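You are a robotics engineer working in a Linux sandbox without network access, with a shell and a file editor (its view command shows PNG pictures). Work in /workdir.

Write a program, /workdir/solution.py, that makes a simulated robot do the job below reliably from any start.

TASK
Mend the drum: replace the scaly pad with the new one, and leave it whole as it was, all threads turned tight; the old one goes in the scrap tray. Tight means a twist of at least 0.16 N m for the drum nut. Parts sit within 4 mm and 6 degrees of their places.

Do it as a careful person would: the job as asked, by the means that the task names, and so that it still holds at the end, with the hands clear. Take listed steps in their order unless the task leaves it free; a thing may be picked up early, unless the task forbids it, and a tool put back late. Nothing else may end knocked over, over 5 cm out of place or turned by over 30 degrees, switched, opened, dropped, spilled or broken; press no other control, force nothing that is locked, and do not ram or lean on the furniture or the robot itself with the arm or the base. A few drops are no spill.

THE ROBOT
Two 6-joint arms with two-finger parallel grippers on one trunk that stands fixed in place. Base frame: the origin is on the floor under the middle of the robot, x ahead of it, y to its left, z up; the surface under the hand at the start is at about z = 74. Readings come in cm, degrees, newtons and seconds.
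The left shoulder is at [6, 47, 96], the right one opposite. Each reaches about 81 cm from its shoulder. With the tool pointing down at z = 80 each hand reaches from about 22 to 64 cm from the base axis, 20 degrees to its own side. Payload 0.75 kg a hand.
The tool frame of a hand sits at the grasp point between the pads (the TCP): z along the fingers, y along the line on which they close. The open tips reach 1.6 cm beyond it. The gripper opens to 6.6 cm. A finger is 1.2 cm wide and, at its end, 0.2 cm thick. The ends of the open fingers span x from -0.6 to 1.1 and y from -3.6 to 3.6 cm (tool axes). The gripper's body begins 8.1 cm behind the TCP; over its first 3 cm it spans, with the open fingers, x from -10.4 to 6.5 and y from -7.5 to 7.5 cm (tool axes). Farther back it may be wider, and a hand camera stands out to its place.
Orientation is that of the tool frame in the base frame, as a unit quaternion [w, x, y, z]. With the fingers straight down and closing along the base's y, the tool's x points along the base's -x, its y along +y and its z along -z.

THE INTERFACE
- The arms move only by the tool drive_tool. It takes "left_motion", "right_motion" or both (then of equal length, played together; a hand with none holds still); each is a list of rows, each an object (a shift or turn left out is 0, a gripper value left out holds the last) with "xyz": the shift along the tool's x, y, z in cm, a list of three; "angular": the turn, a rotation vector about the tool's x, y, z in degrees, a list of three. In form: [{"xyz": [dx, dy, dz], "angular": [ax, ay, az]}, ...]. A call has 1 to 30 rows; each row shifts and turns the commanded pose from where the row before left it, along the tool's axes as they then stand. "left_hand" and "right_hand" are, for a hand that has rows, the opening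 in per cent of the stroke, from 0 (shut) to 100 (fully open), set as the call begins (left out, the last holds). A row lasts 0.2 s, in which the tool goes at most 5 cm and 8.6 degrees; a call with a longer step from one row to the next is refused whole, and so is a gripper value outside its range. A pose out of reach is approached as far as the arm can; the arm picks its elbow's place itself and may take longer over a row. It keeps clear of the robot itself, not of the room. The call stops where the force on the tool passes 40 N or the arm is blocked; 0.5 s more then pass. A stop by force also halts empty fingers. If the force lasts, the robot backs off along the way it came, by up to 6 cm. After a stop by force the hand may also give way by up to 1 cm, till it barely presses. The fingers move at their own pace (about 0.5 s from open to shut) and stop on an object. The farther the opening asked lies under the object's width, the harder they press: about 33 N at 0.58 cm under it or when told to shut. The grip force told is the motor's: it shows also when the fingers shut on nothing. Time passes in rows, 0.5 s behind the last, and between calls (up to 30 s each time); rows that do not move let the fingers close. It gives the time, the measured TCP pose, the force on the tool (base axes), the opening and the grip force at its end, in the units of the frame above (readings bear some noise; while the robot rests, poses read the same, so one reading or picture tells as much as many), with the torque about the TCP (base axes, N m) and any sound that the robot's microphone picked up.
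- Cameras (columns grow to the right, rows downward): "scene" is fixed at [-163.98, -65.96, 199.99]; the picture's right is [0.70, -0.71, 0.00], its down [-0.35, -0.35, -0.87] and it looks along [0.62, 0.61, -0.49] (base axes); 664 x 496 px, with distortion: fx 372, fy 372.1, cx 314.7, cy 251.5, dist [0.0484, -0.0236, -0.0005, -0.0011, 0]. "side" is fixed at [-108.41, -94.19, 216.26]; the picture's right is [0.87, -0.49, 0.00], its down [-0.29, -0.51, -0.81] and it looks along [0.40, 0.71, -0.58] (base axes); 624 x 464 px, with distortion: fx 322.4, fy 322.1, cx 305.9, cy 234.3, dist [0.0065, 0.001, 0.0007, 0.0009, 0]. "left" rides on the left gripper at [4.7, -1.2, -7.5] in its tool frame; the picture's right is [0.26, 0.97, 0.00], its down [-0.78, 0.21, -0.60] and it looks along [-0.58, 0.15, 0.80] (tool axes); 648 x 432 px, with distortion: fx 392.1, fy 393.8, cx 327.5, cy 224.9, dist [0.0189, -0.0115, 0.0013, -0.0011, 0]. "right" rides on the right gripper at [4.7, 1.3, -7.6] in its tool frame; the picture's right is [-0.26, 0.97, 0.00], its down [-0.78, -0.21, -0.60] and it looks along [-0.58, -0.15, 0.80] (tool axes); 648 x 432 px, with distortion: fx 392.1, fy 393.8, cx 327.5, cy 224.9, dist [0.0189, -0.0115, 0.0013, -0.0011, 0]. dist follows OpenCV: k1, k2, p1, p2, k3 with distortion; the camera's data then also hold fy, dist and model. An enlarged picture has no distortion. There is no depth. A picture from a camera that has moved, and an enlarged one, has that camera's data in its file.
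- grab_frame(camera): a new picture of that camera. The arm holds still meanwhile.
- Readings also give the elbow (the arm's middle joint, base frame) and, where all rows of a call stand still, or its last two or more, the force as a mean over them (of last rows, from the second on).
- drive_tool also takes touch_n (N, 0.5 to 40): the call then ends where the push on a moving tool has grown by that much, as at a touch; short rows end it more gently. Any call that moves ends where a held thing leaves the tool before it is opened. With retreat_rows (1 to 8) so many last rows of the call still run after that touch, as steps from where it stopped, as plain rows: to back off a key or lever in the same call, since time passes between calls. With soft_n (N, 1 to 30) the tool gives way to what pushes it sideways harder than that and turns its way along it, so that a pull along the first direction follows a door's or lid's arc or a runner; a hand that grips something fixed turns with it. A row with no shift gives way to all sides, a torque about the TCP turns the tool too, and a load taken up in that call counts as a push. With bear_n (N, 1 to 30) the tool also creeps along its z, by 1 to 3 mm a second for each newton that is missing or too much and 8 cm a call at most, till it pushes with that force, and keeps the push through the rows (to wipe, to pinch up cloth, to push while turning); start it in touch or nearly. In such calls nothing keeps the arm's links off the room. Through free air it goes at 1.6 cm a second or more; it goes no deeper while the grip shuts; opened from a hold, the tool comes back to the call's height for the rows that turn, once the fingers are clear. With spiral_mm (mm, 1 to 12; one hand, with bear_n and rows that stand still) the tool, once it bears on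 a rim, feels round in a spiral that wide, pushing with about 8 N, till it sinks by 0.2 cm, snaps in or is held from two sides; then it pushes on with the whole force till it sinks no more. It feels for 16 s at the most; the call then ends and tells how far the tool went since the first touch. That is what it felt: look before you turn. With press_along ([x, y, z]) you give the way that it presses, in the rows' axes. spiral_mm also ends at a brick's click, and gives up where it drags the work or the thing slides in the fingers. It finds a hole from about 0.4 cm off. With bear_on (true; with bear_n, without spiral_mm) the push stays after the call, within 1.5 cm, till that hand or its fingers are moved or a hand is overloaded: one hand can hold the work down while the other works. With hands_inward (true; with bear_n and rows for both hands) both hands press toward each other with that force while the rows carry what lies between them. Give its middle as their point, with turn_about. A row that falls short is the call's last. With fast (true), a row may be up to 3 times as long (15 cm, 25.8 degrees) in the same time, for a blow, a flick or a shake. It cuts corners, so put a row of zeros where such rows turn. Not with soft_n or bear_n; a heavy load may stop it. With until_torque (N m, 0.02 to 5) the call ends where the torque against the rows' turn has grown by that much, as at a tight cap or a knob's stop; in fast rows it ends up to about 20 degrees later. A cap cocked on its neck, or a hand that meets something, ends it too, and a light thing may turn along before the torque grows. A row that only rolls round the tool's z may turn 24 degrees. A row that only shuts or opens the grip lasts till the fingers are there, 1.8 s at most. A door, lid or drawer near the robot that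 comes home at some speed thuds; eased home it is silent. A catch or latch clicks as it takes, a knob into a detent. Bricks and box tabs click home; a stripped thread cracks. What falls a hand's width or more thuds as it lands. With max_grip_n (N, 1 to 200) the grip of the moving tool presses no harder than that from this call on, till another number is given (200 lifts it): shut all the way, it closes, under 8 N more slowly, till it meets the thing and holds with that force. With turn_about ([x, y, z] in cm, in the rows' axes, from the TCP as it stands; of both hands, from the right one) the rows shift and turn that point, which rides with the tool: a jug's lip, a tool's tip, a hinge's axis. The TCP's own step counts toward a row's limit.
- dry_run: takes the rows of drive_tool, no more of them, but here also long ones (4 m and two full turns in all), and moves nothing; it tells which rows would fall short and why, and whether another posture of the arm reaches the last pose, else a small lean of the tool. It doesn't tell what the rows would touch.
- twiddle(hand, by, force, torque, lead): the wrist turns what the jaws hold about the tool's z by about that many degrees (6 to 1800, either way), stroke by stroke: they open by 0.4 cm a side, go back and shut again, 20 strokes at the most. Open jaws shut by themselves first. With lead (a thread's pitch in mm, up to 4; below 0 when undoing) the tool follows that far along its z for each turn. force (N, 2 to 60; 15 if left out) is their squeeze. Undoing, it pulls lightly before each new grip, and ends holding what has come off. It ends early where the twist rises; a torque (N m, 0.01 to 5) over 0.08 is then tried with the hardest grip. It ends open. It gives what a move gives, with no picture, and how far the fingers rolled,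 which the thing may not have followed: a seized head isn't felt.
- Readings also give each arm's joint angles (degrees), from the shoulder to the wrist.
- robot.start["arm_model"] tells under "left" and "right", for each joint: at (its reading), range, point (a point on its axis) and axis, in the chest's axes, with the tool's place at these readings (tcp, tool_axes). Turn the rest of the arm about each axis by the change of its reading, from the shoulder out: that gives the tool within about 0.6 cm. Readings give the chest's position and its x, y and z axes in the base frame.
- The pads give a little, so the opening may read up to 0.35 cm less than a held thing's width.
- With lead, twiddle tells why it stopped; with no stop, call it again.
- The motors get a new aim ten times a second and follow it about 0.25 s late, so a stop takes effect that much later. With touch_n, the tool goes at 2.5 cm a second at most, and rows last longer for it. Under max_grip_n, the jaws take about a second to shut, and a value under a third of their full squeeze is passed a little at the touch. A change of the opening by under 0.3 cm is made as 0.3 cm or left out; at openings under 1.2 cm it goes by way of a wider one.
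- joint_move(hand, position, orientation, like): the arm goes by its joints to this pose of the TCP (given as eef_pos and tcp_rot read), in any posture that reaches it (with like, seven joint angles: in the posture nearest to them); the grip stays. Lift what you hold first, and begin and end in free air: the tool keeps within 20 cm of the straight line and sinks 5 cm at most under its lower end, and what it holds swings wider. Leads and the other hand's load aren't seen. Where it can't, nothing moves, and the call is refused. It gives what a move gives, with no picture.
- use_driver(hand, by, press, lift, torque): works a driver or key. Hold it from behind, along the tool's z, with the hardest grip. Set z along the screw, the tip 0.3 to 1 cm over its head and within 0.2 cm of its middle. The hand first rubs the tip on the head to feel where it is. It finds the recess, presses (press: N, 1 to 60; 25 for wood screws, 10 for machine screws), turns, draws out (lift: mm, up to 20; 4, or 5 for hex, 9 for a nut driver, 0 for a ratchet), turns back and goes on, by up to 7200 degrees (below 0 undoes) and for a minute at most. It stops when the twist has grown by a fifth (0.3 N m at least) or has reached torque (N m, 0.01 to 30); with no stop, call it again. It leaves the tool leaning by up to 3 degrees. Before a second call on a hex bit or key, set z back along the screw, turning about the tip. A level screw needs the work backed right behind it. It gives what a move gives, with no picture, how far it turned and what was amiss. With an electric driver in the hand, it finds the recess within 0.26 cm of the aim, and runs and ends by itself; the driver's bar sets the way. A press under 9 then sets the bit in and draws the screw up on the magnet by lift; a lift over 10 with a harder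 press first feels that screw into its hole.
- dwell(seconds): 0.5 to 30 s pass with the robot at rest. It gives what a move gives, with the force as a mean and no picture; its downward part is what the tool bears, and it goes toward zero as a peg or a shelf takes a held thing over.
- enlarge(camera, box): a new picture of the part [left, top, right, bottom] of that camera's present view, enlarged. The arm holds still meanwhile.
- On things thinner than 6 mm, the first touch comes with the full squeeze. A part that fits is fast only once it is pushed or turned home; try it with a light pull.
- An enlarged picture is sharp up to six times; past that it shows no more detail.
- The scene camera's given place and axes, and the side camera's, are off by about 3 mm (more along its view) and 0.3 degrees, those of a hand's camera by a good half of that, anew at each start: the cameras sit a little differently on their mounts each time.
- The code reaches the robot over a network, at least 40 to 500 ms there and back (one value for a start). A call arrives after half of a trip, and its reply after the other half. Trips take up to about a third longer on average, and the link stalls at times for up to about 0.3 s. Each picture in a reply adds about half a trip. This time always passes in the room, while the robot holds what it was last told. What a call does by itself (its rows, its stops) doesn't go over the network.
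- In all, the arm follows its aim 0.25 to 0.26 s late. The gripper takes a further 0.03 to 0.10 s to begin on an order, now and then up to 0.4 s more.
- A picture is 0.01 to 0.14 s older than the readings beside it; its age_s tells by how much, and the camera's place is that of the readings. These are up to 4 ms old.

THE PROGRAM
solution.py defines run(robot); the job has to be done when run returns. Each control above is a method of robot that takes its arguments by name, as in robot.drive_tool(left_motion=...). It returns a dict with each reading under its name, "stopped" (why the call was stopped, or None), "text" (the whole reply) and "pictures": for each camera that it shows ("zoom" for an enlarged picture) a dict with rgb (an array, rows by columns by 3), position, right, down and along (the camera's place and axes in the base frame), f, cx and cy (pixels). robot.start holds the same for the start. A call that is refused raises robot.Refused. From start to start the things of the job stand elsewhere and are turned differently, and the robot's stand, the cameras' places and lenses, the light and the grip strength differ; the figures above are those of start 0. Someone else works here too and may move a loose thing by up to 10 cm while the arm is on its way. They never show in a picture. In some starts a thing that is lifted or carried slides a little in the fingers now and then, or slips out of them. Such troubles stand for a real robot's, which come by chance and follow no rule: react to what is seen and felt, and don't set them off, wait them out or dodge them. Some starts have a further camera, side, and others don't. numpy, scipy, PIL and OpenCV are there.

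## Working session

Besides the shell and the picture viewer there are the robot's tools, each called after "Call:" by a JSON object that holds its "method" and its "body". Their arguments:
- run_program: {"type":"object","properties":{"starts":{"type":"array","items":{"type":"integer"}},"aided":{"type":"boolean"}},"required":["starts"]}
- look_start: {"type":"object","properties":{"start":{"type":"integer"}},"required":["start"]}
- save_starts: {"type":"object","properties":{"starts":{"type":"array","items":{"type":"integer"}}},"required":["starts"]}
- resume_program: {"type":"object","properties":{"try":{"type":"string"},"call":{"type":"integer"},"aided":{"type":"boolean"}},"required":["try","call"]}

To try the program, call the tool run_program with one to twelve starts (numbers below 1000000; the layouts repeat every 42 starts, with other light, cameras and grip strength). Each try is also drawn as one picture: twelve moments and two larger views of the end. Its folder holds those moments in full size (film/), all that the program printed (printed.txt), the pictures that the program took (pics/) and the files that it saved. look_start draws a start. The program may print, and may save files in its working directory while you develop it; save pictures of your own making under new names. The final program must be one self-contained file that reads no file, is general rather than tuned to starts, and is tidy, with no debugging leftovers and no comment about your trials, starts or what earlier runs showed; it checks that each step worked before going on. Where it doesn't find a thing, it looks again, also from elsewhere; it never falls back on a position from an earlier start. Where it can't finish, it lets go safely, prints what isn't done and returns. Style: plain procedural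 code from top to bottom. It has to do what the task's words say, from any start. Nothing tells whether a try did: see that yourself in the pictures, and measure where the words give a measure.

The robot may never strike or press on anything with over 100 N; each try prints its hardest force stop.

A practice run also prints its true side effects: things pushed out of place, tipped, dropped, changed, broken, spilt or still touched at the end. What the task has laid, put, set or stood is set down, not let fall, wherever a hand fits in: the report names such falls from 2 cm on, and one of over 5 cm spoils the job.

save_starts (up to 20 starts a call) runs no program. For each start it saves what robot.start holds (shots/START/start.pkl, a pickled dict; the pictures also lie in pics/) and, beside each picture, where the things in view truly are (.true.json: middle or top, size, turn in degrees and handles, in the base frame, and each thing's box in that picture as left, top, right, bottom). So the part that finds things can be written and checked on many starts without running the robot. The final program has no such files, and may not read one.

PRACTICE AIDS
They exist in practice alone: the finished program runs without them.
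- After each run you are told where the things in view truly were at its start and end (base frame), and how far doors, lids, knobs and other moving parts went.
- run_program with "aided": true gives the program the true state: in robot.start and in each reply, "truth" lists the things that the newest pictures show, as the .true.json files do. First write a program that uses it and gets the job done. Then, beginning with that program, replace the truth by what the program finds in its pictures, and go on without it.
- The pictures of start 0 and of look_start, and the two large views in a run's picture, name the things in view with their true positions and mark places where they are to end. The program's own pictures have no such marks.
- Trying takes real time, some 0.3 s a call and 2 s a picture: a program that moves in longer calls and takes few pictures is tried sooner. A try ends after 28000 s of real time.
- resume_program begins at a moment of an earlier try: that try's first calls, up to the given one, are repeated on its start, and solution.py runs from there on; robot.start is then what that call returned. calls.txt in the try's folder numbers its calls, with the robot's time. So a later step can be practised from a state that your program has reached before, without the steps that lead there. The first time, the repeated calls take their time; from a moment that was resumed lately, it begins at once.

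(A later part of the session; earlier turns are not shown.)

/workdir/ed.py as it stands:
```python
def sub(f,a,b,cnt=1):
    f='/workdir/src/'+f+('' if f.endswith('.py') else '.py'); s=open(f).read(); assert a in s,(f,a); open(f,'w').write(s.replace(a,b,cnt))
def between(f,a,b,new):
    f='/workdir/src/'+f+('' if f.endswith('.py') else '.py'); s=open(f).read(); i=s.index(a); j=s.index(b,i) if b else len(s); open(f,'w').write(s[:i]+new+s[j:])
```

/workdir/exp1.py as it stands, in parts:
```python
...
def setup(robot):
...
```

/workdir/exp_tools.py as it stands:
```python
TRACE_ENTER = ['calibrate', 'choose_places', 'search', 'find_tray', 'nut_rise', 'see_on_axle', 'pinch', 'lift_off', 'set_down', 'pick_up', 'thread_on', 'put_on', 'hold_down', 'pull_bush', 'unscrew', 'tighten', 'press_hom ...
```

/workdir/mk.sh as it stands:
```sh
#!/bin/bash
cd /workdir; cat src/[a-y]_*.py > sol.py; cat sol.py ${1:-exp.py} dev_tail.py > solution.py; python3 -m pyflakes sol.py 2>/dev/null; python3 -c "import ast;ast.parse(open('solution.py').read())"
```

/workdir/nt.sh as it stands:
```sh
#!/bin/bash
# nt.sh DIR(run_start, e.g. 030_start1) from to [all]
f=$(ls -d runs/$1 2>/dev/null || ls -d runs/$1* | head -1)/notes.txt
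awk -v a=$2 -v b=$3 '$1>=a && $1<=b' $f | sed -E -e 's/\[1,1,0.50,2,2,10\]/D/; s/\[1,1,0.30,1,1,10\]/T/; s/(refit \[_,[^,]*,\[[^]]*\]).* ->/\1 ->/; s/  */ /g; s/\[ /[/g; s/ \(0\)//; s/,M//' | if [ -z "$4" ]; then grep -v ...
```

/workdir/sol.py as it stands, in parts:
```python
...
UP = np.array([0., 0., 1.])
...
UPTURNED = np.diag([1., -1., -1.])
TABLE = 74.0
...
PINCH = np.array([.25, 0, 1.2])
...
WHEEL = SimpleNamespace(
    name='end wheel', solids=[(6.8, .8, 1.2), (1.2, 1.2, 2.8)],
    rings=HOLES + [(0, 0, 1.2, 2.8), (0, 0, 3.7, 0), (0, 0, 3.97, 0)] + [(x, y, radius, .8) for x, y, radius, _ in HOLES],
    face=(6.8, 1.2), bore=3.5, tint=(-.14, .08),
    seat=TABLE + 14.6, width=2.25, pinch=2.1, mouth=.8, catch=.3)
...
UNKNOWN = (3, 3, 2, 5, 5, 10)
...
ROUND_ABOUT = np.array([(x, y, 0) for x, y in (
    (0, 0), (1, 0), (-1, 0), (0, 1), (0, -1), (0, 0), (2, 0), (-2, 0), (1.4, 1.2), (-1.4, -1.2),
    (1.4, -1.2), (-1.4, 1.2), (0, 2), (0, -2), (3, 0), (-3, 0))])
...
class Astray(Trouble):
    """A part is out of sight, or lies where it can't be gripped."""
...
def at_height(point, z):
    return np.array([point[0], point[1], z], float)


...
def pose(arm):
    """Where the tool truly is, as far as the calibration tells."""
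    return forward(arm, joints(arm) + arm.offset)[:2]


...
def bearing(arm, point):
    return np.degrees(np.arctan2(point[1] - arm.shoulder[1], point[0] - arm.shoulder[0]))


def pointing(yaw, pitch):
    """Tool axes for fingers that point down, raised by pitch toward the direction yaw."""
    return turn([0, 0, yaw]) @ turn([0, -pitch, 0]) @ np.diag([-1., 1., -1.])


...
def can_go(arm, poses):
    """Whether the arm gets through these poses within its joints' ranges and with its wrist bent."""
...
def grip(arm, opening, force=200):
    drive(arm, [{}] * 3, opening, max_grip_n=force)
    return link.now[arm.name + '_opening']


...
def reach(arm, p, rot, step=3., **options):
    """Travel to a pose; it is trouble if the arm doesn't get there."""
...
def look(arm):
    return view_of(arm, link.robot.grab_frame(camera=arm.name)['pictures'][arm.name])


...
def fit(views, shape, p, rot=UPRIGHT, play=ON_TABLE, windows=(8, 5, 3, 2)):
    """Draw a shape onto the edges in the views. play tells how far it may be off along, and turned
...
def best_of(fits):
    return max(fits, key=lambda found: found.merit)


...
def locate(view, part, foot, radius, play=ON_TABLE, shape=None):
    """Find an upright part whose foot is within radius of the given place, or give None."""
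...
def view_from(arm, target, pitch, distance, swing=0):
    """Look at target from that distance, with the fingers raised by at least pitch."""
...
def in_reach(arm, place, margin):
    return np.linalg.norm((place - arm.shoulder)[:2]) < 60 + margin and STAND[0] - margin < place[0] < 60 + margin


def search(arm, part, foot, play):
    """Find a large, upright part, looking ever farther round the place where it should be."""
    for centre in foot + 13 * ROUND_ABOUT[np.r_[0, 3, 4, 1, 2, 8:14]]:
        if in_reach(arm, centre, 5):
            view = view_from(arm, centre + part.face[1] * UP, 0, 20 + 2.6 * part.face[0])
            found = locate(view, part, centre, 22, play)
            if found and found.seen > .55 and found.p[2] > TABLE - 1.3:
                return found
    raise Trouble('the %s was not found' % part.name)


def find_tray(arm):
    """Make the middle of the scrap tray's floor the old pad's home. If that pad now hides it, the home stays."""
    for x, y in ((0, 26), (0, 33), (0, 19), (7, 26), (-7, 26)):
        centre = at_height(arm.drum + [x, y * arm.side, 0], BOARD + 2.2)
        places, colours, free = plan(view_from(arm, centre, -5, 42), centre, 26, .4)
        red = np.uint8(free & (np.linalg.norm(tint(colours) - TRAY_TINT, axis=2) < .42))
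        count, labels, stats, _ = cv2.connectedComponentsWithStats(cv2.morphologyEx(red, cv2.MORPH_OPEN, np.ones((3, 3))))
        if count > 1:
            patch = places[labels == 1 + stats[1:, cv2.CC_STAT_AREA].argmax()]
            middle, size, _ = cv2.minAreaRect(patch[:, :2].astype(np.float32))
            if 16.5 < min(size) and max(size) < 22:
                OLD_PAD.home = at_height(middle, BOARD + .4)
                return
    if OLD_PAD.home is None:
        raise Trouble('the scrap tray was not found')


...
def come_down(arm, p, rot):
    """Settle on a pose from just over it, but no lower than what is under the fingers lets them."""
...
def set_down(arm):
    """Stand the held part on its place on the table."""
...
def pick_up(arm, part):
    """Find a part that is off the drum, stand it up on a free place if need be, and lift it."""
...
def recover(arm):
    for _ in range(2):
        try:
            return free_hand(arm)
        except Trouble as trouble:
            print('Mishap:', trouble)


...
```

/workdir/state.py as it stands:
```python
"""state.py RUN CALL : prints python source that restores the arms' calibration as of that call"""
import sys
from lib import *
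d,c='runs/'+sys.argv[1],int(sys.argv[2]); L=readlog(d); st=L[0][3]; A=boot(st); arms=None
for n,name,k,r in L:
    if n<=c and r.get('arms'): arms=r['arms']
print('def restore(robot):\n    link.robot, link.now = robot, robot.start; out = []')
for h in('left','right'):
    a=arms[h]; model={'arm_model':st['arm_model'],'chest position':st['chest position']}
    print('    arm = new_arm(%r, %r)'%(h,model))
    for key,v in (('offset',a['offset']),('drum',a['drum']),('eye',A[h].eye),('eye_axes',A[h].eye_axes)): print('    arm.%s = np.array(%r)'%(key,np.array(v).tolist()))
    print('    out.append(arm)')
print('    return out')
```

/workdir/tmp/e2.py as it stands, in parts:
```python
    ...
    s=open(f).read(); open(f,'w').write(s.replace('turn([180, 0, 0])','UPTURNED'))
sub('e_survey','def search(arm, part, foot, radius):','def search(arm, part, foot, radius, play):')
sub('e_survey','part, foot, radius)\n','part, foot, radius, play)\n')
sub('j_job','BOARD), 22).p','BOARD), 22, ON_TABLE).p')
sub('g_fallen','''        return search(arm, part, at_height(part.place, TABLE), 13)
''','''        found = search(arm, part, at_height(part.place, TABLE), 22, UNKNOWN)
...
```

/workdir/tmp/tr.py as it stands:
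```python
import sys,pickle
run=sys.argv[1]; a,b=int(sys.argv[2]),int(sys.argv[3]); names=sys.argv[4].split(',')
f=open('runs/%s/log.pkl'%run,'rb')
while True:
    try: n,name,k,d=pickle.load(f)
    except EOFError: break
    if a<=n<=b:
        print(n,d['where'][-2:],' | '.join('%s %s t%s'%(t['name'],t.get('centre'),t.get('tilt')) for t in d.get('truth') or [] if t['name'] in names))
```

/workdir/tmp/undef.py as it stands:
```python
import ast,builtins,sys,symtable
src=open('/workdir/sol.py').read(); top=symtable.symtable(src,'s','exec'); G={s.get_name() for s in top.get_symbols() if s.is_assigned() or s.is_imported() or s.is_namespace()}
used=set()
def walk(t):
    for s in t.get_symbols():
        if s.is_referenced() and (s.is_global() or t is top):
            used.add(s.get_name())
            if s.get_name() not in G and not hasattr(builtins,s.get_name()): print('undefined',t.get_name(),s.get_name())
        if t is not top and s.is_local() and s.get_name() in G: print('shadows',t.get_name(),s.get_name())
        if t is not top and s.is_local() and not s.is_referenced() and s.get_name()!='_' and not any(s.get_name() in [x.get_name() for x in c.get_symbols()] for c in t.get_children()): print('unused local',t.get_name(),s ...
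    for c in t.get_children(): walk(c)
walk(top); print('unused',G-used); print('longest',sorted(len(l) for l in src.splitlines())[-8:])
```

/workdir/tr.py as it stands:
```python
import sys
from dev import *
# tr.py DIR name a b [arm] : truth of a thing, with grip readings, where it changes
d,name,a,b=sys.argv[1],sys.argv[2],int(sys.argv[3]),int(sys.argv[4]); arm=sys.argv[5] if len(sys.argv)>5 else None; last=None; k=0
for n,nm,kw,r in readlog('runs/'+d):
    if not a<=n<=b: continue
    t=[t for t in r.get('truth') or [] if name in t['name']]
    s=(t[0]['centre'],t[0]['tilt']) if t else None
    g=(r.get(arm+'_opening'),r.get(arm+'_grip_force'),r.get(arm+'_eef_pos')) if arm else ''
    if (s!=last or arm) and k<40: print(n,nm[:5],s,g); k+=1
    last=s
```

```bash
cd /workdir; cat > tmp/flipx.py <<'E'
def experiment(robot):
    left, right, arm = setup(robot)
    rng = np.random.default_rng(int(WHEEL.place[0] * 100))
    for i in range(5):
        try:
            pick_up(arm, WHEEL)
            t = robot.truth.get(WHEEL.name, {}); print(i, 'picked at call', robot.n, t.get('centre'), t.get('tilt'))
            set_down(arm)
            foot = WHEEL.place
            for side in rng.permutation([90, -90, 60, -60]):
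                yaw = bearing(arm, foot) + side
                r0, r1 = pointing(yaw, -32), pointing(yaw, 72)
                p = foot + (WHEEL.pinch + .25) * UP - r0 @ PINCH
                q = at_height(foot + np.r_[rng.uniform(-5, 2), rng.uniform(-6, 6), 0], rng.uniform(83, 88))
                if can_go(arm, [(p + 6 * UP, r0), (p, r0), (p + 12 * UP, r0), (q + 5 * UP, r1), (q, r1)]): break
            else: print('no way'); continue
            reach(arm, p + 8 * UP, pose(arm)[1]); reach(arm, p + 6 * UP, r0, opening=4.3); reach(arm, p + .5 * UP, r0, 1.); come_down(arm, p, r0); grip(arm, 0)
            reach(arm, p + 12 * UP, r0); reach(arm, q + 5 * UP, r1); reach(arm, q, r1); grip(arm, 6.6)
            reach(arm, q - 9 * r1[:, 2] + 6 * UP, r1); reach(arm, at_height(q, 100), pointing(bearing(arm, q), 0)); look(arm)
            t = robot.truth.get(WHEEL.name, {}); print(i, 'thrown at call', robot.n, t.get('centre'), t.get('tilt'))
            WHEEL.fallen = True
        except Trouble as e:
            print(i, 'TROUBLE', robot.n, e); recover(arm)
    pick_up(arm, WHEEL); set_down(arm)
E
python3 mkexp.py 066_start148 359 tmp/flipx.py | tail -3
```

```text
    return left, right, worker

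CompletedProcess(args=['./mk.sh', 'exp1.py'], returncode=0, stdout='', stderr='')
```

Call:
{"method": "resume_program", "body": {"try": "066_start148", "call": 359, "aided": true}}

```text
start 148: the program crashed; ended at 748 s after 164 calls; force stops 0; side effects: none; picture: runs/068_start148/film.png
truly, at the start (base frame, cm): new pad middle [40.6, 25.6, 81.2], turned -96.0 degrees; end wheel middle [36.5, -6.0, 90.0], turned -90.0 degrees; thrust collar middle [36.5, -6.0, 91.9], turned -90.0 degrees; drum nut middle [36.5, -6.0, 93.1], turned -90.0 degrees; axle bush middle [36.5, -6.0, 95.0], turned -90.0 degrees; scaly pad middle [36.5, -6.0, 83.4], turned -90.0 degrees; scrap top [36.0, -32.5, 75.6], turned -90.0 degrees; drum cage middle [36.5, -6.0, 85.5], turned -90.0 degrees; scrap tray middle [36.0, -32.5, 76.9], turned -90.0 degrees; drum kit board middle [32.0, -6.0, 75.5], turned -90.0 degrees; drum leaflet middle [61.8, -39.2, 87.3], turned -96.0 degrees
truly, at the end (base frame, cm): new pad middle [36.5, -6.1, 83.4], turned -94.0 degrees; end wheel middle [37.0, -61.9, 80.7], turned -166.0 degrees; thrust collar middle [43.8, -52.6, 74.5], turned -150.0 degrees; drum nut middle [47.6, -65.3, 74.7], turned -61.0 degrees; axle bush middle [38.8, -48.9, 74.9], turned -147.0 degrees; scaly pad middle [35.8, -32.5, 81.6], turned -89.0 degrees; scrap top [36.0, -32.5, 75.6], turned -90.0 degrees; drum leaflet middle [61.8, -39.2, 87.3], turned -96.0 degrees
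0 picked at call 12 [35.5, -61.2, 79.6] 0
0 thrown at call 41 [37.0, -61.9, 80.7] 90
1 TROUBLE 65 the end wheel was not found
2 TROUBLE 90 the end wheel was not found
3 TROUBLE 115 the end wheel was not found
4 TROUBLE 146 the end wheel was not found
calls 164 clock 747.6 cpu 33
Traceback (most recent call last):
  File "solution.py", line 2023, in run
    try: (globals().get('experiment') or _run)(log)
         ~~~~~~~~~~~~~~~~~~~~~~~~~~~~~~~~~~~~~^^^^^
  File "solution.py", line 1954, in experiment
    pick_up(arm, WHEEL); set_down(arm)
    ~~~~~~~^^^^^^^^^^^^
  File "solution.py", line 2000, in g
    try: r = f(*a, **k)
             ~^^^^^^^^^
  File "solution.py", line 1071, in pick_up
    found = hunt(arm, part)
  File "solution.py", line 2000, in g
    try: r = f(*a, **k)
             ~^^^^^^^^^
  File "solution.py", line 1228, in hunt
    found = search(arm, part, at_height(part.place, TABLE), UNKNOWN)
  File "solution.py", line 2000, in g
    try: r = f(*a, **k)
             ~^^^^^^^^^
  File "solution.py", line 856, in search
    raise Trouble('the %s was not found' % part.name)
<run_path>.Trouble: the end wheel was not found
```

```bash
cd /workdir; sed -i 's/pointing(yaw, -32), pointing(yaw, 72)/pointing(yaw, -42), pointing(yaw, 80)/; s/(WHEEL.pinch + .25)/(WHEEL.pinch + .35)/; s/rng.uniform(83, 88)/rng.uniform(85, 92)/' tmp/flipx.py; python3 mkexp.py 066_start148 359 tmp/flipx.py | tail -1
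```

```text
CompletedProcess(args=['./mk.sh', 'exp1.py'], returncode=0, stdout='', stderr='')
```

Call:
{"method": "resume_program", "body": {"try": "066_start148", "call": 359, "aided": true}}

```text
start 148: the program crashed; ended at 856 s after 258 calls; force stops 0; side effects: dr wheel on the floor; drum leaflet is still touched; picture: runs/069_start148/film.png
truly, at the start (base frame, cm): new pad middle [40.6, 25.6, 81.2], turned -96.0 degrees; end wheel middle [36.5, -6.0, 90.0], turned -90.0 degrees; thrust collar middle [36.5, -6.0, 91.9], turned -90.0 degrees; drum nut middle [36.5, -6.0, 93.1], turned -90.0 degrees; axle bush middle [36.5, -6.0, 95.0], turned -90.0 degrees; scaly pad middle [36.5, -6.0, 83.4], turned -90.0 degrees; scrap top [36.0, -32.5, 75.6], turned -90.0 degrees; drum cage middle [36.5, -6.0, 85.5], turned -90.0 degrees; scrap tray middle [36.0, -32.5, 76.9], turned -90.0 degrees; drum kit board middle [32.0, -6.0, 75.5], turned -90.0 degrees; drum leaflet middle [61.8, -39.2, 87.3], turned -96.0 degrees
truly, at the end (base frame, cm): new pad middle [36.5, -6.1, 83.4], turned -94.0 degrees; end wheel middle [50.6, -81.2, 1.4], turned -26.0 degrees; thrust collar middle [43.8, -52.6, 74.5], turned -150.0 degrees; drum nut middle [47.6, -65.3, 74.7], turned -61.0 degrees; axle bush middle [38.8, -48.9, 74.9], turned -147.0 degrees; scaly pad middle [35.8, -32.5, 81.6], turned -89.0 degrees; drum leaflet middle [82.6, -35.6, 87.3], turned -82.0 degrees
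0 picked at call 17 [35.9, -61.6, 80.1] 1
0 thrown at call 50 [33.0, -52.3, 75.4] 178
1 picked at call 114 [31.2, -62.3, 79.6] 1
1 thrown at call 144 [28.5, -53.0, 75.4] 0
2 picked at call 158 [28.9, -53.2, 79.5] 0
2 thrown at call 186 [50.6, -81.2, 1.4] 0
3 TROUBLE 215 the end wheel lies where it cannot be gripped
4 TROUBLE 234 the end wheel lies where it cannot be gripped
calls 258 clock 855.9 cpu 17
Traceback (most recent call last):
  File "solution.py", line 2023, in run
    try: (globals().get('experiment') or _run)(log)
         ~~~~~~~~~~~~~~~~~~~~~~~~~~~~~~~~~~~~~^^^^^
  File "solution.py", line 1954, in experiment
    pick_up(arm, WHEEL); set_down(arm)
    ~~~~~~~^^^^^^^^^^^^
  File "solution.py", line 2000, in g
    try: r = f(*a, **k)
             ~^^^^^^^^^
  File "solution.py", line 1076, in pick_up
    rescue(arm, part, found)
    ~~~~~~^^^^^^^^^^^^^^^^^^
  File "solution.py", line 2000, in g
    try: r = f(*a, **k)
             ~^^^^^^^^^
  File "solution.py", line 1320, in rescue
    go_over(arm, above, rot, opening=2.3 if by_ring else part.width + 2)
    ~~~~~~~^^^^^^^^^^^^^^^^^^^^^^^^^^^^^^^^^^^^^^^^^^^^^^^^^^^^^^^^^^^^^
  File "solution.py", line 383, in go_over
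    reach(arm, p, rot, **options)
    ~~~~~^^^^^^^^^^^^^^^^^^^^^^^^
  File "solution.py", line 371, in reach
    raise OutOfReach('the %s arm could not get to %s' % (arm.name, np.round(p)))
<run_path>.OutOfReach: the right arm could not get to [ 80. -45.  87.]
```

```bash
cd /workdir; grep -h " search  ->\| hunt  ->" runs/069_start148/notes.txt | cut -c1-130; echo; grep -h " hunt  ->" -B3 runs/06[0-7]_*/notes.txt runs/05[4-9]_*/notes.txt | grep " search  ->" | sed -E 's/.*->//' | cut -c1-70 | head -40
```

```text
  53  581.6   search  -> <[ 32.84 -52.43  74.84] t[-2.1 -1.7] seen 0.84 sup 0.80> (3) 
  54  581.6  hunt  -> <[ 32.85 -52.5   76.83] t[2.2 1.3] seen 0.89 sup 0.95> (4) 
 104  651.0   search  -> <[ 30.69 -62.23  73.99] t[-0.5 -0.2] seen 0.75 sup 0.94> (3) 
 105  651.0  hunt  -> <[ 30.69 -62.23  73.99] t[-0.5 -0.2] seen 0.75 sup 0.94> (4) 
 147  707.2   search  -> <[ 28.3  -53.07  73.91] t[-0.3  0.2] seen 0.72 sup 0.92> (3) 
 148  707.2  hunt  -> <[ 28.3  -53.07  73.91] t[-0.3  0.2] seen 0.72 sup 0.92> (4) 
 208  790.1   search  -> <[ 46.03 -30.49  73.39] t[1.  0.3] seen 1.00 sup 0.64> (22) 
 209  790.1  hunt  -> <[ 46.03 -30.49  73.39] t[1.  0.3] seen 1.00 sup 0.64> (23) 
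 227  813.5   search  -> <[ 46.77 -31.31  72.79] t[0.9 0.2] seen 1.00 sup 0.65> (10) 
 228  813.5  hunt  -> <[ 46.77 -31.31  72.79] t[0.9 0.2] seen 1.00 sup 0.65> (11) 
 250  843.9   search  -> <[ 79.78 -45.05  74.99] t[ 8.6 -1.8] seen 1.00 sup 0.59> (14) 
 251  843.9  hunt  -> <[ 79.78 -45.05  74.99] t[ 8.6 -1.8] seen 1.00 sup 0.59> (15) 

 <[50.26 43.4  74.56] t[0.1 0.1] seen 0.72 sup 0.88> (2) 
 <[50.14 43.37 74.54] t[0.4 0.3] seen 0.71 sup 0.87> (2) 
 <[50.54 65.64 73.61] t[0.6 0.2] seen 1.00 sup 0.97> (3) 
 <[46.89 39.24 75.23] t[0.1 0.2] seen 1.00 sup 0.99> (2) 
 <[63.47 32.9  74.82] t[-0.3  0. ] seen 1.00 sup 0.81> (2) 
 <[49.18 58.05 74.18] t[-0.1  0.1] seen 1.00 sup 0.97> (3) 
 <[54.37 28.39 74.88] t[13.7  0.2] seen 1.00 sup 0.96> (2) 
 <[54.61 28.39 74.92] t[13.5  0.1] seen 1.00 sup 0.97> (3) 
 <[50.56 56.33 74.04] t[-0.1  0.3] seen 1.00 sup 0.98> (3) 
 <[49.02 36.21 75.24] t[-0.   0.1] seen 1.00 sup 0.99> (2) 
 <[49.56 51.76 73.98] t[0.4 0.2] seen 1.00 sup 0.98> (2) 
 <[51.48 52.5  74.01] t[0.2 0.2] seen 1.00 sup 0.98> (2) 
 <[58.5  26.27 74.84] t[0.2 0. ] seen 1.00 sup 0.83> (2) 
 <[48.8  59.38 74.14] t[0.  0.2] seen 1.00 sup 0.97> (3) 
 <[50.71 54.24 73.84] t[ 0.2 -0.1] seen 1.00 sup 0.96> (2) 
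 <[ 46.4  -51.06  74.  ] t[-0.1  0.4] seen 0.93 sup 0.89> (2) 
 <[47.41 47.18 74.7 ] t[6.9 7.4] seen 0.92 sup 0.96> (2) 
 <[47.47 47.24 74.7 ] t[6.9 7.4] seen 1.00 sup 0.96> (3) 
 <[49.36 64.33 74.08] t[0.  0.1] seen 1.00 sup 0.94> (3) 
 <[47.99 55.62 74.07] t[-0.2  0.1] seen 0.84 sup 0.91> (3) 
 <[49.1  64.17 74.09] t[ 0.1 -0. ] seen 1.00 sup 0.94> (3) 
 <[ 38.47 -16.34  77.25] t[-0.1 23.1] seen 0.84 sup 0.84> (2) 
 <[ 38.47 -16.36  77.13] t[-0.1 23.2] seen 1.00 sup 0.75> (2) 
 <[ 38.49 -16.37  77.16] t[-0.1 23.2] seen 1.00 sup 0.76> (2) 
 <[ 38.5  -16.34  77.18] t[-0.1 23.1] seen 1.00 sup 0.76> (2) 
 <[ 38.47 -16.38  77.14] t[-0.  23.1] seen 1.00 sup 0.75> (2) 
 <[ 38.49 -16.37  77.15] t[-0.1 23.1] seen 1.00 sup 0.77> (2) 
 <[ 38.42 -16.4   77.14] t[ 0.  23.1] seen 1.00 sup 0.76> (2) 
 <[65.98 26.31 72.46] t[ 1.4 -0.3] seen 1.00 sup 0.63> (4) 
 <[39.32 22.51 71.73] t[-4.5 -0. ] seen 0.64 sup 0.57> (4) 
 <[40.39 13.98 75.88] t[3.1 6.5] seen 0.91 sup 0.81> (2) 
 <[47.27 61.35 73.76] t[ 0.6 -0.5] seen 1.00 sup 0.95> (3) 
 <[39.44 23.53 76.06] t[ 0.  -0.1] seen 0.71 sup 0.82> (2) 
 <[48.01 61.92 73.86] t[ 0.6 -0.5] seen 1.00 sup 0.94> (3) 
 <[ 44.06 -31.18  76.53] t[-12.    0.1] seen 0.83 sup 0.90> (2) 
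 <[ 44.21 -31.09  76.62] t[-12.4  -0.6] seen 1.00 sup 0.94> (3) 
 <[ 45.96 -59.39  73.94] t[0.1 0.3] seen 1.00 sup 0.98> (3) 
 <[ 41.47 -18.54  77.39] t[0.  6.7] seen 0.95 sup 0.77> (2) 
 <[ 49.51 -45.7   75.56] t[ 16.4 -12.7] seen 0.74 sup 0.80> (4) 
 <[ 49.62 -45.37  75.58] t[ 16.5 -12.5] seen 0.79 sup 0.71> (9) 
```

```bash
cd /workdir; for d in runs/06[0-7]_* runs/05[4-9]_*; do grep -m1 " search  ->" $d/notes.txt | sed -E 's/.*seen ([0-9.]+) sup ([0-9.]+).*/\2 \1/'; done | sort | head -5; python3 - <<'E'
from ed import *
between('e_survey',"def search(","def find_tray",'''def search(arm, part, foot, play):
    """Find the new pad or the wheel, looking ever farther round the place where it should be.
    The wheel may have either side up."""
    for centre in foot + 13 * ROUND_ABOUT[np.r_[0, 3, 4, 1, 2, 8:14]]:
        if not in_reach(arm, centre, 5):
            continue
        view = view_from(arm, centre + part.face[1] * UP, 0, 20 + 2.6 * part.face[0])
        found = locate(view, part, centre, 22, play)
        if found and part is WHEEL:
            found = best_of([found, fit([view], part, found.p + 2 * found.rot[:, 2], found.rot @ UPTURNED, play)])
        if found and found.seen > .55 and found.support > .7 and in_reach(arm, found.p, 4):
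            return found
    raise Astray('the %s was not found' % part.name)


''')
sub('g_fallen',"""        found = search(arm, part, at_height(part.place, TABLE), UNKNOWN)
        return best_of([found, fit([look(arm)], part, found.p + 2 * found.rot[:, 2], found.rot @ UPTURNED, UNKNOWN)])
""","""        return search(arm, part, at_height(part.place, TABLE), UNKNOWN)
""")
E
sed -i 's/rng.uniform(-5, 2), rng.uniform(-6, 6), 0\], rng.uniform(85, 92)/rng.uniform(3, 9), rng.uniform(2, 9), 0], rng.uniform(85, 87)/; s/\* 100))/* 100) + 1)/' tmp/flipx.py; python3 mkexp.py 066_start158 355 tmp/flipx.py | tail -1
```

```text
0.87 0.71
0.93 1.00
0.95 1.00
0.96 1.00
0.97 0.89
CompletedProcess(args=['./mk.sh', 'exp1.py'], returncode=0, stdout='', stderr='')
```

Call:
{"method": "resume_program", "body": {"try": "066_start158", "call": 355, "aided": true}}

```text
start 158: the program ran to its end; ended at 956 s after 336 calls; force stops 0; side effects: none; picture: runs/070_start158/film.png
truly, at the start (base frame, cm): new pad middle [41.6, 12.2, 81.2], turned 79.0 degrees; end wheel middle [36.5, -6.0, 90.0], turned -90.0 degrees; thrust collar middle [36.5, -6.0, 91.9], turned -90.0 degrees; drum nut middle [36.5, -6.0, 93.1], turned -90.0 degrees; axle bush middle [36.5, -6.0, 95.0], turned -90.0 degrees; scaly pad middle [36.5, -6.0, 83.4], turned -90.0 degrees; scrap top [36.0, -32.5, 75.6], turned -90.0 degrees; drum cage middle [36.5, -6.0, 85.5], turned -90.0 degrees; scrap tray middle [36.0, -32.5, 76.9], turned -90.0 degrees; drum kit board middle [32.0, -6.0, 75.5], turned -90.0 degrees; drum leaflet middle [66.1, -31.6, 87.3], turned -80.0 degrees
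truly, at the end (base frame, cm): new pad middle [36.4, -6.1, 83.4], turned 79.0 degrees; end wheel middle [49.4, -57.4, 75.4], turned -122.0 degrees; thrust collar middle [38.8, -50.7, 74.5], turned -151.0 degrees; drum nut middle [34.7, -64.7, 74.7], turned -97.0 degrees; axle bush middle [35.3, -57.7, 74.9], turned -163.0 degrees; scaly pad middle [35.8, -32.5, 81.6], turned -88.0 degrees; scrap top [36.0, -32.5, 75.6], turned -90.0 degrees; scrap tray middle [36.0, -32.5, 76.9], turned -90.0 degrees; drum leaflet middle [67.5, -31.0, 87.3], turned -77.0 degrees
0 picked at call 10 [49.3, -58.4, 79.5] 1
0 thrown at call 41 [51.7, -45.7, 75.6] 3
1 picked at call 54 [51.6, -45.8, 79.5] 0
1 thrown at call 83 [51.4, -55.0, 75.4] 180
2 picked at call 152 [50.2, -54.7, 79.7] 1
2 thrown at call 179 [56.6, -58.2, 75.4] 0
3 picked at call 196 [56.7, -58.4, 78.9] 1
3 thrown at call 221 [52.8, -40.0, 75.6] 3
4 picked at call 239 [52.4, -40.3, 79.2] 1
4 thrown at call 267 [58.9, -69.5, 75.4] 0
calls 336 clock 956.0 cpu 8
```

```bash
cd /workdir; ./mk.sh; python3 tmp/undef.py | grep undefined; awk 'length>130' sol.py | head; cp -r src old/src_070
```

```text
(no output)
```

Call:
{"method": "run_program", "body": {"starts": [173,174,175,176,177,178,179,180,181,182,183,184], "aided": true}}

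```text
start 173: the program ran to its end; ended at 1421 s after 896 calls; force stops 0; side effects: none; picture: runs/071_start173/film.png
truly, at the start (base frame, cm): new pad middle [37.8, 19.9, 81.2], turned -21.0 degrees; end wheel middle [36.5, -1.0, 90.0], turned -90.0 degrees; scaly pad middle [36.5, -1.0, 83.4], turned -90.0 degrees; scrap top [36.0, -27.5, 75.6], turned -90.0 degrees; drum cage middle [36.5, -1.0, 85.5], turned -90.0 degrees; drum kit board middle [32.0, -1.0, 75.5], turned -90.0 degrees; scrap tray middle [36.0, -27.5, 76.9], turned -90.0 degrees
truly, at the end (base frame, cm): new pad middle [36.5, -0.9, 83.4], turned -22.0 degrees; end wheel middle [36.5, -1.0, 90.0], turned -92.0 degrees; axle bush middle [36.5, -1.0, 95.0], turned -20.0 degrees; scaly pad middle [36.0, -27.5, 81.6], turned -88.0 degrees; scrap top [36.0, -27.5, 75.6], turned -90.0 degrees; scrap tray middle [36.0, -27.5, 76.9], turned -90.0 degrees; drum leaflet middle [69.3, -26.5, 87.3], turned -74.0 degrees
Mishap: the axle bush slipped out of the fingers
The drum is mended.
calls 896 clock 1420.5 cpu 27

start 174: the program ran to its end; ended at 1171 s after 832 calls; force stops 0; side effects: none; picture: runs/071_start174/film.png
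truly, at the start (base frame, cm): new pad middle [44.2, 25.9, 81.2], turned 71.0 degrees; end wheel middle [36.5, -1.0, 90.0], turned -90.0 degrees; thrust collar middle [36.5, -1.0, 91.9], turned -90.0 degrees; drum nut middle [36.5, -1.0, 93.1], turned -90.0 degrees; axle bush middle [36.5, -1.0, 95.0], turned -90.0 degrees; scaly pad middle [36.5, -1.0, 83.4], turned -90.0 degrees; scrap top [36.0, -27.5, 75.6], turned -90.0 degrees; drum cage middle [36.5, -1.0, 85.5], turned -90.0 degrees; scrap tray middle [36.0, -27.5, 76.9], turned -90.0 degrees; drum kit board middle [32.0, -1.0, 75.5], turned -90.0 degrees
truly, at the end (base frame, cm): new pad middle [36.6, -0.9, 83.4], turned 67.0 degrees; end wheel middle [36.6, -0.9, 90.0], turned -91.0 degrees; scaly pad middle [36.0, -27.7, 81.6], turned -88.0 degrees; scrap top [36.1, -27.4, 75.6], turned -90.0 degrees; scrap tray middle [36.1, -27.4, 76.9], turned -90.0 degrees; drum leaflet middle [66.3, -29.7, 87.3], turned -80.0 degrees
Mishap: the drum nut slipped out of the fingers
The drum is mended.
calls 832 clock 1171.2 cpu 18

start 175: the program ran to its end; ended at 1289 s after 760 calls; force stops 0; side effects: none; picture: runs/071_start175/film.png
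truly, at the start (base frame, cm): new pad middle [35.6, 22.2, 81.2], turned 77.0 degrees; end wheel middle [41.5, 4.0, 90.0], turned -90.0 degrees; drum nut middle [41.5, 4.0, 93.1], turned -90.0 degrees; axle bush middle [41.5, 4.0, 95.0], turned -90.0 degrees; scaly pad middle [41.5, 4.0, 83.4], turned -90.0 degrees; scrap top [41.0, -22.5, 75.6], turned -90.0 degrees; drum cage middle [41.5, 4.0, 85.5], turned -90.0 degrees; drum kit board middle [37.0, 4.0, 75.5], turned -90.0 degrees; scrap tray middle [41.0, -22.5, 76.9], turned -90.0 degrees
truly, at the end (base frame, cm): new pad middle [41.4, 3.9, 83.4], turned -29.0 degrees; end wheel middle [41.5, 4.0, 90.0], turned -89.0 degrees; drum nut middle [41.5, 4.0, 93.1], turned 21.0 degrees; axle bush middle [41.5, 4.0, 95.0], turned -94.0 degrees; scaly pad middle [41.7, -21.9, 81.6], turned -88.0 degrees; scrap top [41.0, -22.5, 75.6], turned -90.0 degrees; scrap tray middle [41.0, -22.5, 76.9], turned -90.0 degrees; drum cage middle [41.5, 4.0, 85.5], turned -92.0 degrees
Mishap: the new pad catches on the cage
Mishap: the new pad came loose in the fingers
Mishap: the new pad came loose in the fingers
The drum is mended.
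calls 760 clock 1288.5 cpu 21

start 176: the program ran to its end; ended at 1203 s after 809 calls; force stops 0; side effects: none; picture: runs/071_start176/film.png
truly, at the start (base frame, cm): new pad middle [47.4, 37.5, 81.2], turned -123.0 degrees; end wheel middle [41.5, 4.0, 90.0], turned -90.0 degrees; drum nut middle [41.5, 4.0, 93.1], turned -90.0 degrees; scaly pad middle [41.5, 4.0, 83.4], turned -90.0 degrees; scrap top [41.0, -22.5, 75.6], turned -90.0 degrees; drum cage middle [41.5, 4.0, 85.5], turned -90.0 degrees; drum kit board middle [37.0, 4.0, 75.5], turned -90.0 degrees; scrap tray middle [41.0, -22.5, 76.9], turned -90.0 degrees
truly, at the end (base frame, cm): new pad middle [41.7, 3.8, 83.4], turned -127.0 degrees; end wheel middle [41.6, 3.8, 90.0], turned -89.0 degrees; thrust collar middle [41.5, 3.8, 91.9], turned -79.0 degrees; drum nut middle [41.6, 3.8, 93.1], turned -7.0 degrees; axle bush middle [41.6, 3.8, 95.0], turned -91.0 degrees; scaly pad middle [41.9, -22.2, 81.6], turned -92.0 degrees; scrap top [41.0, -22.6, 75.6], turned -90.0 degrees; scrap tray middle [41.0, -22.6, 76.9], turned -90.0 degrees; drum leaflet middle [70.1, -24.3, 87.3], turned -91.0 degrees; drum cage middle [41.6, 3.8, 85.5], turned -92.0 degrees
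Mishap: the drum nut slipped out of the fingers
Mishap: the drum nut slipped out of the fingers
Mishap: the thrust collar slipped out of the fingers
The drum is mended.
calls 809 clock 1203.4 cpu 21

start 177: the program ran to its end; ended at 1191 s after 757 calls; force stops 0; side effects: none; picture: runs/071_start177/film.png
truly, at the start (base frame, cm): new pad middle [41.8, 25.8, 81.2], turned -63.0 degrees; end wheel middle [36.5, -1.0, 90.0], turned -90.0 degrees; drum nut middle [36.5, -1.0, 93.1], turned -90.0 degrees; axle bush middle [36.5, -1.0, 95.0], turned -90.0 degrees; scaly pad middle [36.5, -1.0, 83.4], turned -90.0 degrees; scrap top [36.0, -27.5, 75.6], turned -90.0 degrees; drum cage middle [36.5, -1.0, 85.5], turned -90.0 degrees; drum kit board middle [32.0, -1.0, 75.5], turned -90.0 degrees; scrap tray middle [36.0, -27.5, 76.9], turned -90.0 degrees
truly, at the end (base frame, cm): new pad middle [36.4, -1.0, 83.4], turned -63.0 degrees; end wheel middle [36.5, -0.9, 90.0], turned -99.0 degrees; drum nut middle [36.5, -1.0, 93.1], turned 12.0 degrees; axle bush middle [36.5, -1.0, 95.0], turned -88.0 degrees; scaly pad middle [36.4, -27.6, 81.6], turned -91.0 degrees; scrap top [36.0, -27.5, 75.6], turned -90.0 degrees; scrap tray middle [36.0, -27.5, 76.9], turned -90.0 degrees; drum leaflet middle [66.3, -26.7, 87.3], turned -90.0 degrees
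The drum is mended.
calls 757 clock 1190.7 cpu 19

start 178: the program ran to its end; ended at 1070 s after 750 calls; force stops 0; side effects: none; picture: runs/071_start178/film.png
truly, at the start (base frame, cm): new pad middle [38.6, 21.9, 81.2], turned 40.0 degrees; end wheel middle [41.5, 4.0, 90.0], turned -90.0 degrees; scaly pad middle [41.5, 4.0, 83.4], turned -90.0 degrees; scrap top [41.0, -22.5, 75.6], turned -90.0 degrees; drum cage middle [41.5, 4.0, 85.5], turned -90.0 degrees; drum kit board middle [37.0, 4.0, 75.5], turned -90.0 degrees; scrap tray middle [41.0, -22.5, 76.9], turned -90.0 degrees
truly, at the end (base frame, cm): new pad middle [41.4, 3.9, 83.4], turned 38.0 degrees; end wheel middle [41.4, 4.0, 90.0], turned -85.0 degrees; thrust collar middle [41.5, 4.1, 91.9], turned -84.0 degrees; drum nut middle [41.5, 4.0, 93.1], turned 23.0 degrees; axle bush middle [41.5, 4.0, 95.0], turned -92.0 degrees; scaly pad middle [41.6, -22.6, 81.6], turned -89.0 degrees; scrap top [41.0, -22.5, 75.6], turned -90.0 degrees; scrap tray middle [41.0, -22.5, 76.9], turned -90.0 degrees; drum leaflet middle [65.5, -29.4, 87.3], turned -87.0 degrees; drum cage middle [41.5, 4.0, 85.5], turned -91.0 degrees
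Mishap: the thrust collar slipped out of the fingers
The drum is mended.
calls 750 clock 1070.4 cpu 18

start 179: the program ran to its end; ended at 1061 s after 811 calls; force stops 0; side effects: none; picture: runs/071_start179/film.png
truly, at the start (base frame, cm): new pad middle [38.8, 20.0, 81.2], turned -168.0 degrees; end wheel middle [36.5, -1.0, 90.0], turned -90.0 degrees; scaly pad middle [36.5, -1.0, 83.4], turned -90.0 degrees; scrap top [36.0, -27.5, 75.6], turned -90.0 degrees; drum cage middle [36.5, -1.0, 85.5], turned -90.0 degrees; drum kit board middle [32.0, -1.0, 75.5], turned -90.0 degrees; scrap tray middle [36.0, -27.5, 76.9], turned -90.0 degrees
truly, at the end (base frame, cm): new pad middle [36.5, -1.0, 83.4], turned 180.0 degrees; end wheel middle [36.5, -0.9, 90.0], turned -98.0 degrees; scaly pad middle [36.1, -28.1, 81.6], turned -89.0 degrees; scrap top [36.0, -27.5, 75.6], turned -90.0 degrees; scrap tray middle [36.0, -27.5, 76.9], turned -90.0 degrees; drum leaflet middle [65.3, -27.1, 87.3], turned -84.0 degrees
The drum is mended.
calls 811 clock 1060.9 cpu 16

start 180: the program ran to its end; ended at 1262 s after 705 calls; force stops 0; side effects: none; picture: runs/071_start180/film.png
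truly, at the start (base frame, cm): new pad middle [44.6, 23.4, 81.2], turned 95.0 degrees; end wheel middle [41.5, 4.0, 90.0], turned -90.0 degrees; thrust collar middle [41.5, 4.0, 91.9], turned -90.0 degrees; drum nut middle [41.5, 4.0, 93.1], turned -90.0 degrees; axle bush middle [41.5, 4.0, 95.0], turned -90.0 degrees; scaly pad middle [41.5, 4.0, 83.4], turned -90.0 degrees; scrap top [41.0, -22.5, 75.6], turned -90.0 degrees; drum cage middle [41.5, 4.0, 85.5], turned -90.0 degrees; drum kit board middle [37.0, 4.0, 75.5], turned -90.0 degrees; scrap tray middle [41.0, -22.5, 76.9], turned -90.0 degrees
truly, at the end (base frame, cm): new pad middle [41.4, 4.0, 83.4], turned 97.0 degrees; end wheel middle [41.4, 4.1, 90.0], turned -89.0 degrees; thrust collar middle [41.5, 4.1, 91.9], turned -87.0 degrees; drum nut middle [35.7, 61.3, 74.7], turned 94.0 degrees; axle bush middle [34.5, 54.3, 74.9], turned -28.0 degrees; scaly pad middle [42.1, -22.6, 81.6], turned -90.0 degrees; scrap top [41.0, -22.5, 75.6], turned -90.0 degrees; scrap tray middle [41.0, -22.5, 76.9], turned -90.0 degrees; drum cage middle [41.5, 4.1, 85.5], turned -91.0 degrees; drum kit board middle [37.0, 4.0, 75.5], turned -90.0 degrees
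Mishap: the thrust collar was not found
Mishap: the thrust collar was not found
Mishap: the thrust collar was not found
Mishap: the thrust collar was not found
Mishap: the thrust collar was not found
Mishap: the thrust collar was not found
Mishap: the thrust collar was not found
Mishap: the thrust collar was not found
Stopped, as the thrust collar was not found.
Not done: put back the thrust collar; put back the drum nut; tighten the drum nut; put back the axle bush
calls 705 clock 1261.5 cpu 36

start 181: the program ran to its end; ended at 1155 s after 754 calls; force stops 0; side effects: none; picture: runs/071_start181/film.png
truly, at the start (base frame, cm): new pad middle [42.0, 28.0, 81.2], turned -136.0 degrees; end wheel middle [36.5, -1.0, 90.0], turned -90.0 degrees; thrust collar middle [36.5, -1.0, 91.9], turned -90.0 degrees; drum nut middle [36.5, -1.0, 93.1], turned -90.0 degrees; axle bush middle [36.5, -1.0, 95.0], turned -90.0 degrees; scaly pad middle [36.5, -1.0, 83.4], turned -90.0 degrees; scrap top [36.0, -27.5, 75.6], turned -90.0 degrees; drum cage middle [36.5, -1.0, 85.5], turned -90.0 degrees; drum kit board middle [32.0, -1.0, 75.5], turned -90.0 degrees; scrap tray middle [36.0, -27.5, 76.9], turned -90.0 degrees
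truly, at the end (base frame, cm): new pad middle [36.6, -1.0, 83.4], turned -140.0 degrees; end wheel middle [36.6, -1.0, 90.0], turned -96.0 degrees; drum nut middle [36.6, -0.9, 93.1], turned -9.0 degrees; scaly pad middle [36.1, -27.3, 81.6], turned -92.0 degrees; scrap top [36.1, -27.4, 75.6], turned -90.0 degrees; scrap tray middle [36.1, -27.4, 76.9], turned -90.0 degrees; drum leaflet middle [63.0, -30.2, 87.3], turned -95.0 degrees
Mishap: the drum nut slipped out of the fingers
The drum is mended.
calls 754 clock 1154.8 cpu 18

start 182: the program ran to its end; ended at 1150 s after 762 calls; force stops 0; side effects: none; picture: runs/071_start182/film.png
truly, at the start (base frame, cm): new pad middle [44.4, 28.6, 81.2], turned -110.0 degrees; end wheel middle [36.5, 4.0, 90.0], turned -90.0 degrees; thrust collar middle [36.5, 4.0, 91.9], turned -90.0 degrees; drum nut middle [36.5, 4.0, 93.1], turned -90.0 degrees; axle bush middle [36.5, 4.0, 95.0], turned -90.0 degrees; scaly pad middle [36.5, 4.0, 83.4], turned -90.0 degrees; scrap top [36.0, -22.5, 75.6], turned -90.0 degrees; drum cage middle [36.5, 4.0, 85.5], turned -90.0 degrees; drum kit board middle [32.0, 4.0, 75.5], turned -90.0 degrees; scrap tray middle [36.0, -22.5, 76.9], turned -90.0 degrees
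truly, at the end (base frame, cm): new pad middle [36.5, 3.9, 83.4], turned -112.0 degrees; end wheel middle [36.6, 4.0, 90.0], turned 102.0 degrees; drum nut middle [36.5, 4.0, 93.1], turned 10.0 degrees; axle bush middle [36.5, 4.0, 95.0], turned -91.0 degrees; scaly pad middle [36.2, -22.4, 81.6], turned -88.0 degrees; scrap top [36.0, -22.5, 75.6], turned -90.0 degrees; scrap tray middle [36.0, -22.5, 76.9], turned -90.0 degrees; drum leaflet middle [63.6, -20.0, 87.3], turned -98.0 degrees; drum cage middle [36.5, 4.0, 85.5], turned -92.0 degrees
Mishap: the end wheel slipped out of the fingers
The drum is mended.
calls 762 clock 1150.2 cpu 17

start 183: the program ran to its end; ended at 1126 s after 702 calls; force stops 0; side effects: none; picture: runs/071_start183/film.png
truly, at the start (base frame, cm): new pad middle [36.2, 29.2, 81.2], turned -141.0 degrees; end wheel middle [36.5, -6.0, 90.0], turned -90.0 degrees; thrust collar middle [36.5, -6.0, 91.9], turned -90.0 degrees; drum nut middle [36.5, -6.0, 93.1], turned -90.0 degrees; axle bush middle [36.5, -6.0, 95.0], turned -90.0 degrees; scaly pad middle [36.5, -6.0, 83.4], turned -90.0 degrees; scrap top [36.0, -32.5, 75.6], turned -90.0 degrees; drum cage middle [36.5, -6.0, 85.5], turned -90.0 degrees; drum kit board middle [32.0, -6.0, 75.5], turned -90.0 degrees; scrap tray middle [36.0, -32.5, 76.9], turned -90.0 degrees; drum leaflet middle [62.3, -35.5, 87.3], turned -84.0 degrees
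truly, at the end (base frame, cm): new pad middle [36.4, -5.9, 83.4], turned -133.0 degrees; end wheel middle [36.5, -5.9, 90.0], turned -92.0 degrees; drum nut middle [36.5, -6.0, 93.1], turned 30.0 degrees; axle bush middle [36.5, -6.0, 95.0], turned -90.0 degrees; scaly pad middle [35.9, -32.8, 81.6], turned -89.0 degrees; scrap top [36.0, -32.5, 75.6], turned -90.0 degrees; scrap tray middle [36.0, -32.5, 76.9], turned -90.0 degrees; drum leaflet middle [62.3, -35.5, 87.3], turned -84.0 degrees; drum cage middle [36.5, -6.0, 85.5], turned -91.0 degrees
The drum is mended.
calls 702 clock 1125.7 cpu 16

start 184: the program ran to its end; ended at 1244 s after 798 calls; force stops 0; side effects: none; picture: runs/071_start184/film.png
truly, at the start (base frame, cm): new pad middle [39.0, 17.4, 81.2], turned -60.0 degrees; end wheel middle [36.5, -1.0, 90.0], turned -90.0 degrees; drum nut middle [36.5, -1.0, 93.1], turned -90.0 degrees; axle bush middle [36.5, -1.0, 95.0], turned -90.0 degrees; scaly pad middle [36.5, -1.0, 83.4], turned -90.0 degrees; scrap top [36.0, -27.5, 75.6], turned -90.0 degrees; drum cage middle [36.5, -1.0, 85.5], turned -90.0 degrees; drum kit board middle [32.0, -1.0, 75.5], turned -90.0 degrees; scrap tray middle [36.0, -27.5, 76.9], turned -90.0 degrees
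truly, at the end (base frame, cm): new pad middle [36.4, -1.0, 83.4], turned -63.0 degrees; end wheel middle [36.5, -1.0, 90.0], turned -92.0 degrees; drum nut middle [36.5, -1.0, 93.1], turned -176.0 degrees; axle bush middle [36.5, -1.0, 95.0], turned -89.0 degrees; scaly pad middle [35.8, -27.8, 81.6], turned -88.0 degrees; scrap top [36.0, -27.5, 75.6], turned -90.0 degrees; scrap tray middle [36.0, -27.5, 76.9], turned -90.0 degrees; drum leaflet middle [66.1, -28.1, 87.3], turned -93.0 degrees
Mishap: the drum nut slipped out of the fingers
The drum is mended.
calls 798 clock 1243.9 cpu 17
```

```bash
cd /workdir; a=$(grep "x hunt" runs/071_start180/notes.txt | head -1 | awk '{print $1}'); grep -n "put_back\|Mishap\| x " runs/071_start180/notes.txt | head -8 | cut -c1-140; b=$(grep "> put_back \[left,thrust" runs/071_start180/notes.txt | head -1 | awk '{print $1}'); ./nt.sh 071_start180 $((b-8)) $((b+16)) all | cut -c1-190 | head -40; python3 tmp/tr.py 071_start180 200 700 "thrust collar" 2>/dev/null | awk '{print $1,$(NF-3),$(NF-2),$(NF-1),$NF}' | uniq -f1 | tr '\n' ';' | cut -c1-1200
```

```text
448: 398  643.8 > put_back [left,end wheel]
499: 441  707.2 put_back  -> None (43) 
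500: 441  707.2 > put_back [left,thrust collar]
522: 475  779.4   x hunt Astray('the thrust collar was not found')
523: 475  779.4  x pick_up Astray('the thrust collar was not found')
524: 475  779.4 x put_back Astray('the thrust collar was not found')
529: 477  782.5 > put_back [left,thrust collar]
547: 507  847.3   x hunt Astray('the thrust collar was not found')
 436 700.9 ease [left] -> None (4) [41.64 3.99 92.02] load -0.4
 437 702.6 grip [left,4.25] -> 4.29 (1) 0.10
 438 704.4 travel [left,[41.69 4.04 96.06],1.00] -> True (1) miss [-0.01 -0.05 0.16] [-0.1 0. -0.1]
 438 704.4 let_go -> None (6) 
 438 704.4 > see_on_axle [left,end wheel]
 439 705.6 travel [left,[41.68 3.99 100.62],3.00] -> True (1) miss [0. 0.02 0.12] [-0.4 -0.3 -0.1]
 440 707.2 travel [left,[41.66 3.93 100.62],3.00] -> True (1) miss [0.04 0.04 -0.05] [0.6 -0. -0. ]
 441 707.2 locate [_,end wheel,[41.66 3.93 88.62],2.50,D,_] -> <[41.61 3.96 88.68] t[0.1 -0.2] seen 0.66 sup 0.67> end wheel [41.4, 4.1, 90.0] t0
 441 707.2 see_on_axle -> <[41.61 3.96 88.68] t[0.1 -0.2] seen 0.66 sup 0.67> (3) 
 441 707.2 put_back -> None (43) 
 441 707.2 > put_back [left,thrust collar]
 441 707.2 > pick_up [left,thrust collar]
 442 712.0 travel [left,[38.79 48.38 102. ],3.00] -> True (1) miss [-0.17 -0.15 -0.36] [-1.5 -0.1 -0.1]
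 443 714.3 travel [left,[38.79 48.38 82.42],3.00] -> True (1) miss [-0.09 -0.02 -0.19] [-0.5 0.4 0.1]
 444 714.3 locate [_,thrust collar,[40.55 48.43 76.27],3] -> None thrust collar [41.5, 4.1, 91.9] t0
 444 714.3 > hunt [left,thrust collar]
 445 717.0 travel [left,[38.69 48.36 102. ],3.00] -> True (1) miss [-0.07 -0.16 0.25] [0.3 -0.7 -0.2]
 446 718.5 travel [left,[34.39 45.41 105.8 ],3.00] -> True (1) miss [0.31 -0.03 -0.2 ] [0.1 0.3 0.1]
 448 721.5 travel [left,[39.49 41.65 105.8 ],3.00] -> True (1) miss [-0.06 0.16 0.03] [-0.2 0.4 -0.1]
 450 726.2 travel [left,[34.55 51.75 105.8 ],3.00] -> True (1) miss [-0.17 -0.07 0.14] [-0.1 -0.4 0.4]
 452 729.2 travel [left,[45.36 45.47 105.8 ],3.00] -> True (1) miss [0.17 0. -0.24] [0.1 0.6 -0.5]
 454 732.4 travel [left,[28.62 41.63 105.8 ],3.00] -> True (1) miss [-0.34 -0.16 0.05] [0.2 -1. 0.2]
 456 736.6 travel [left,[33.83 60.8 105.8 ],3.00] -> True (1) miss [0.2 -0.08 -0.45] [-0.8 0.9 0.4]
200 [41.5, 4.0, 91.9] t0;210 [41.5, 3.9, 91.9] t0;211 [41.6, 3.9, 93.2] t0;212 [41.5, 3.9, 94.1] t0;213 [41.5, 4.1, 95.7] t0;214 [41.5, 4.0, 96.9] t0;215 [41.6, 3.8, 99.8] t0;216 [41.6, 3.9, 99.8] t0;217 [39.3, 48.7, 101.0] t1;218 [39.6, 48.4, 78.1] t0;219 [39.6, 48.4, 78.0] t0;220 [40.0, 48.5, 77.4] t2;227 [40.0, 48.6, 77.5] t2;228 [39.9, 48.7, 77.4] t2;242 242 ['park', 'see_on_axle']  242 ['park', 'see_on_axle'];243 243 ['see_on_axle', 'travel']  243 ['see_on_axle', 'travel'];244 244 ['see_on_axle', 'travel']  244 ['see_on_axle', 'travel'];245 245 ['park', 'see_on_axle']  245 ['park', 'see_on_axle'];246 246 ['see_on_axle', 'travel']  246 ['see_on_axle', 'travel'];247 247 ['park', 'see_on_axle']  247 ['park', 'see_on_axle'];248 248 ['search', 'travel']  248 ['search', 'travel'];249 249 ['hunt', 'search']  249 ['hunt', 'search'];250 250 ['search',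 'travel']  250 ['search', 'travel'];251 251 ['hunt', 'search']  251 ['hunt', 'search'];252 252 ['search', 'travel']  252 ['search', 'travel'];253 253 ['hunt', 'search']  253 ['hunt', 'search'];254 254 ['search', 'travel']  254 ['search', 'travel'];255 255 ['hunt', 'search']  255 ['hunt', 'search'];256 256 ['search', 'travel']  256 ['searc
```

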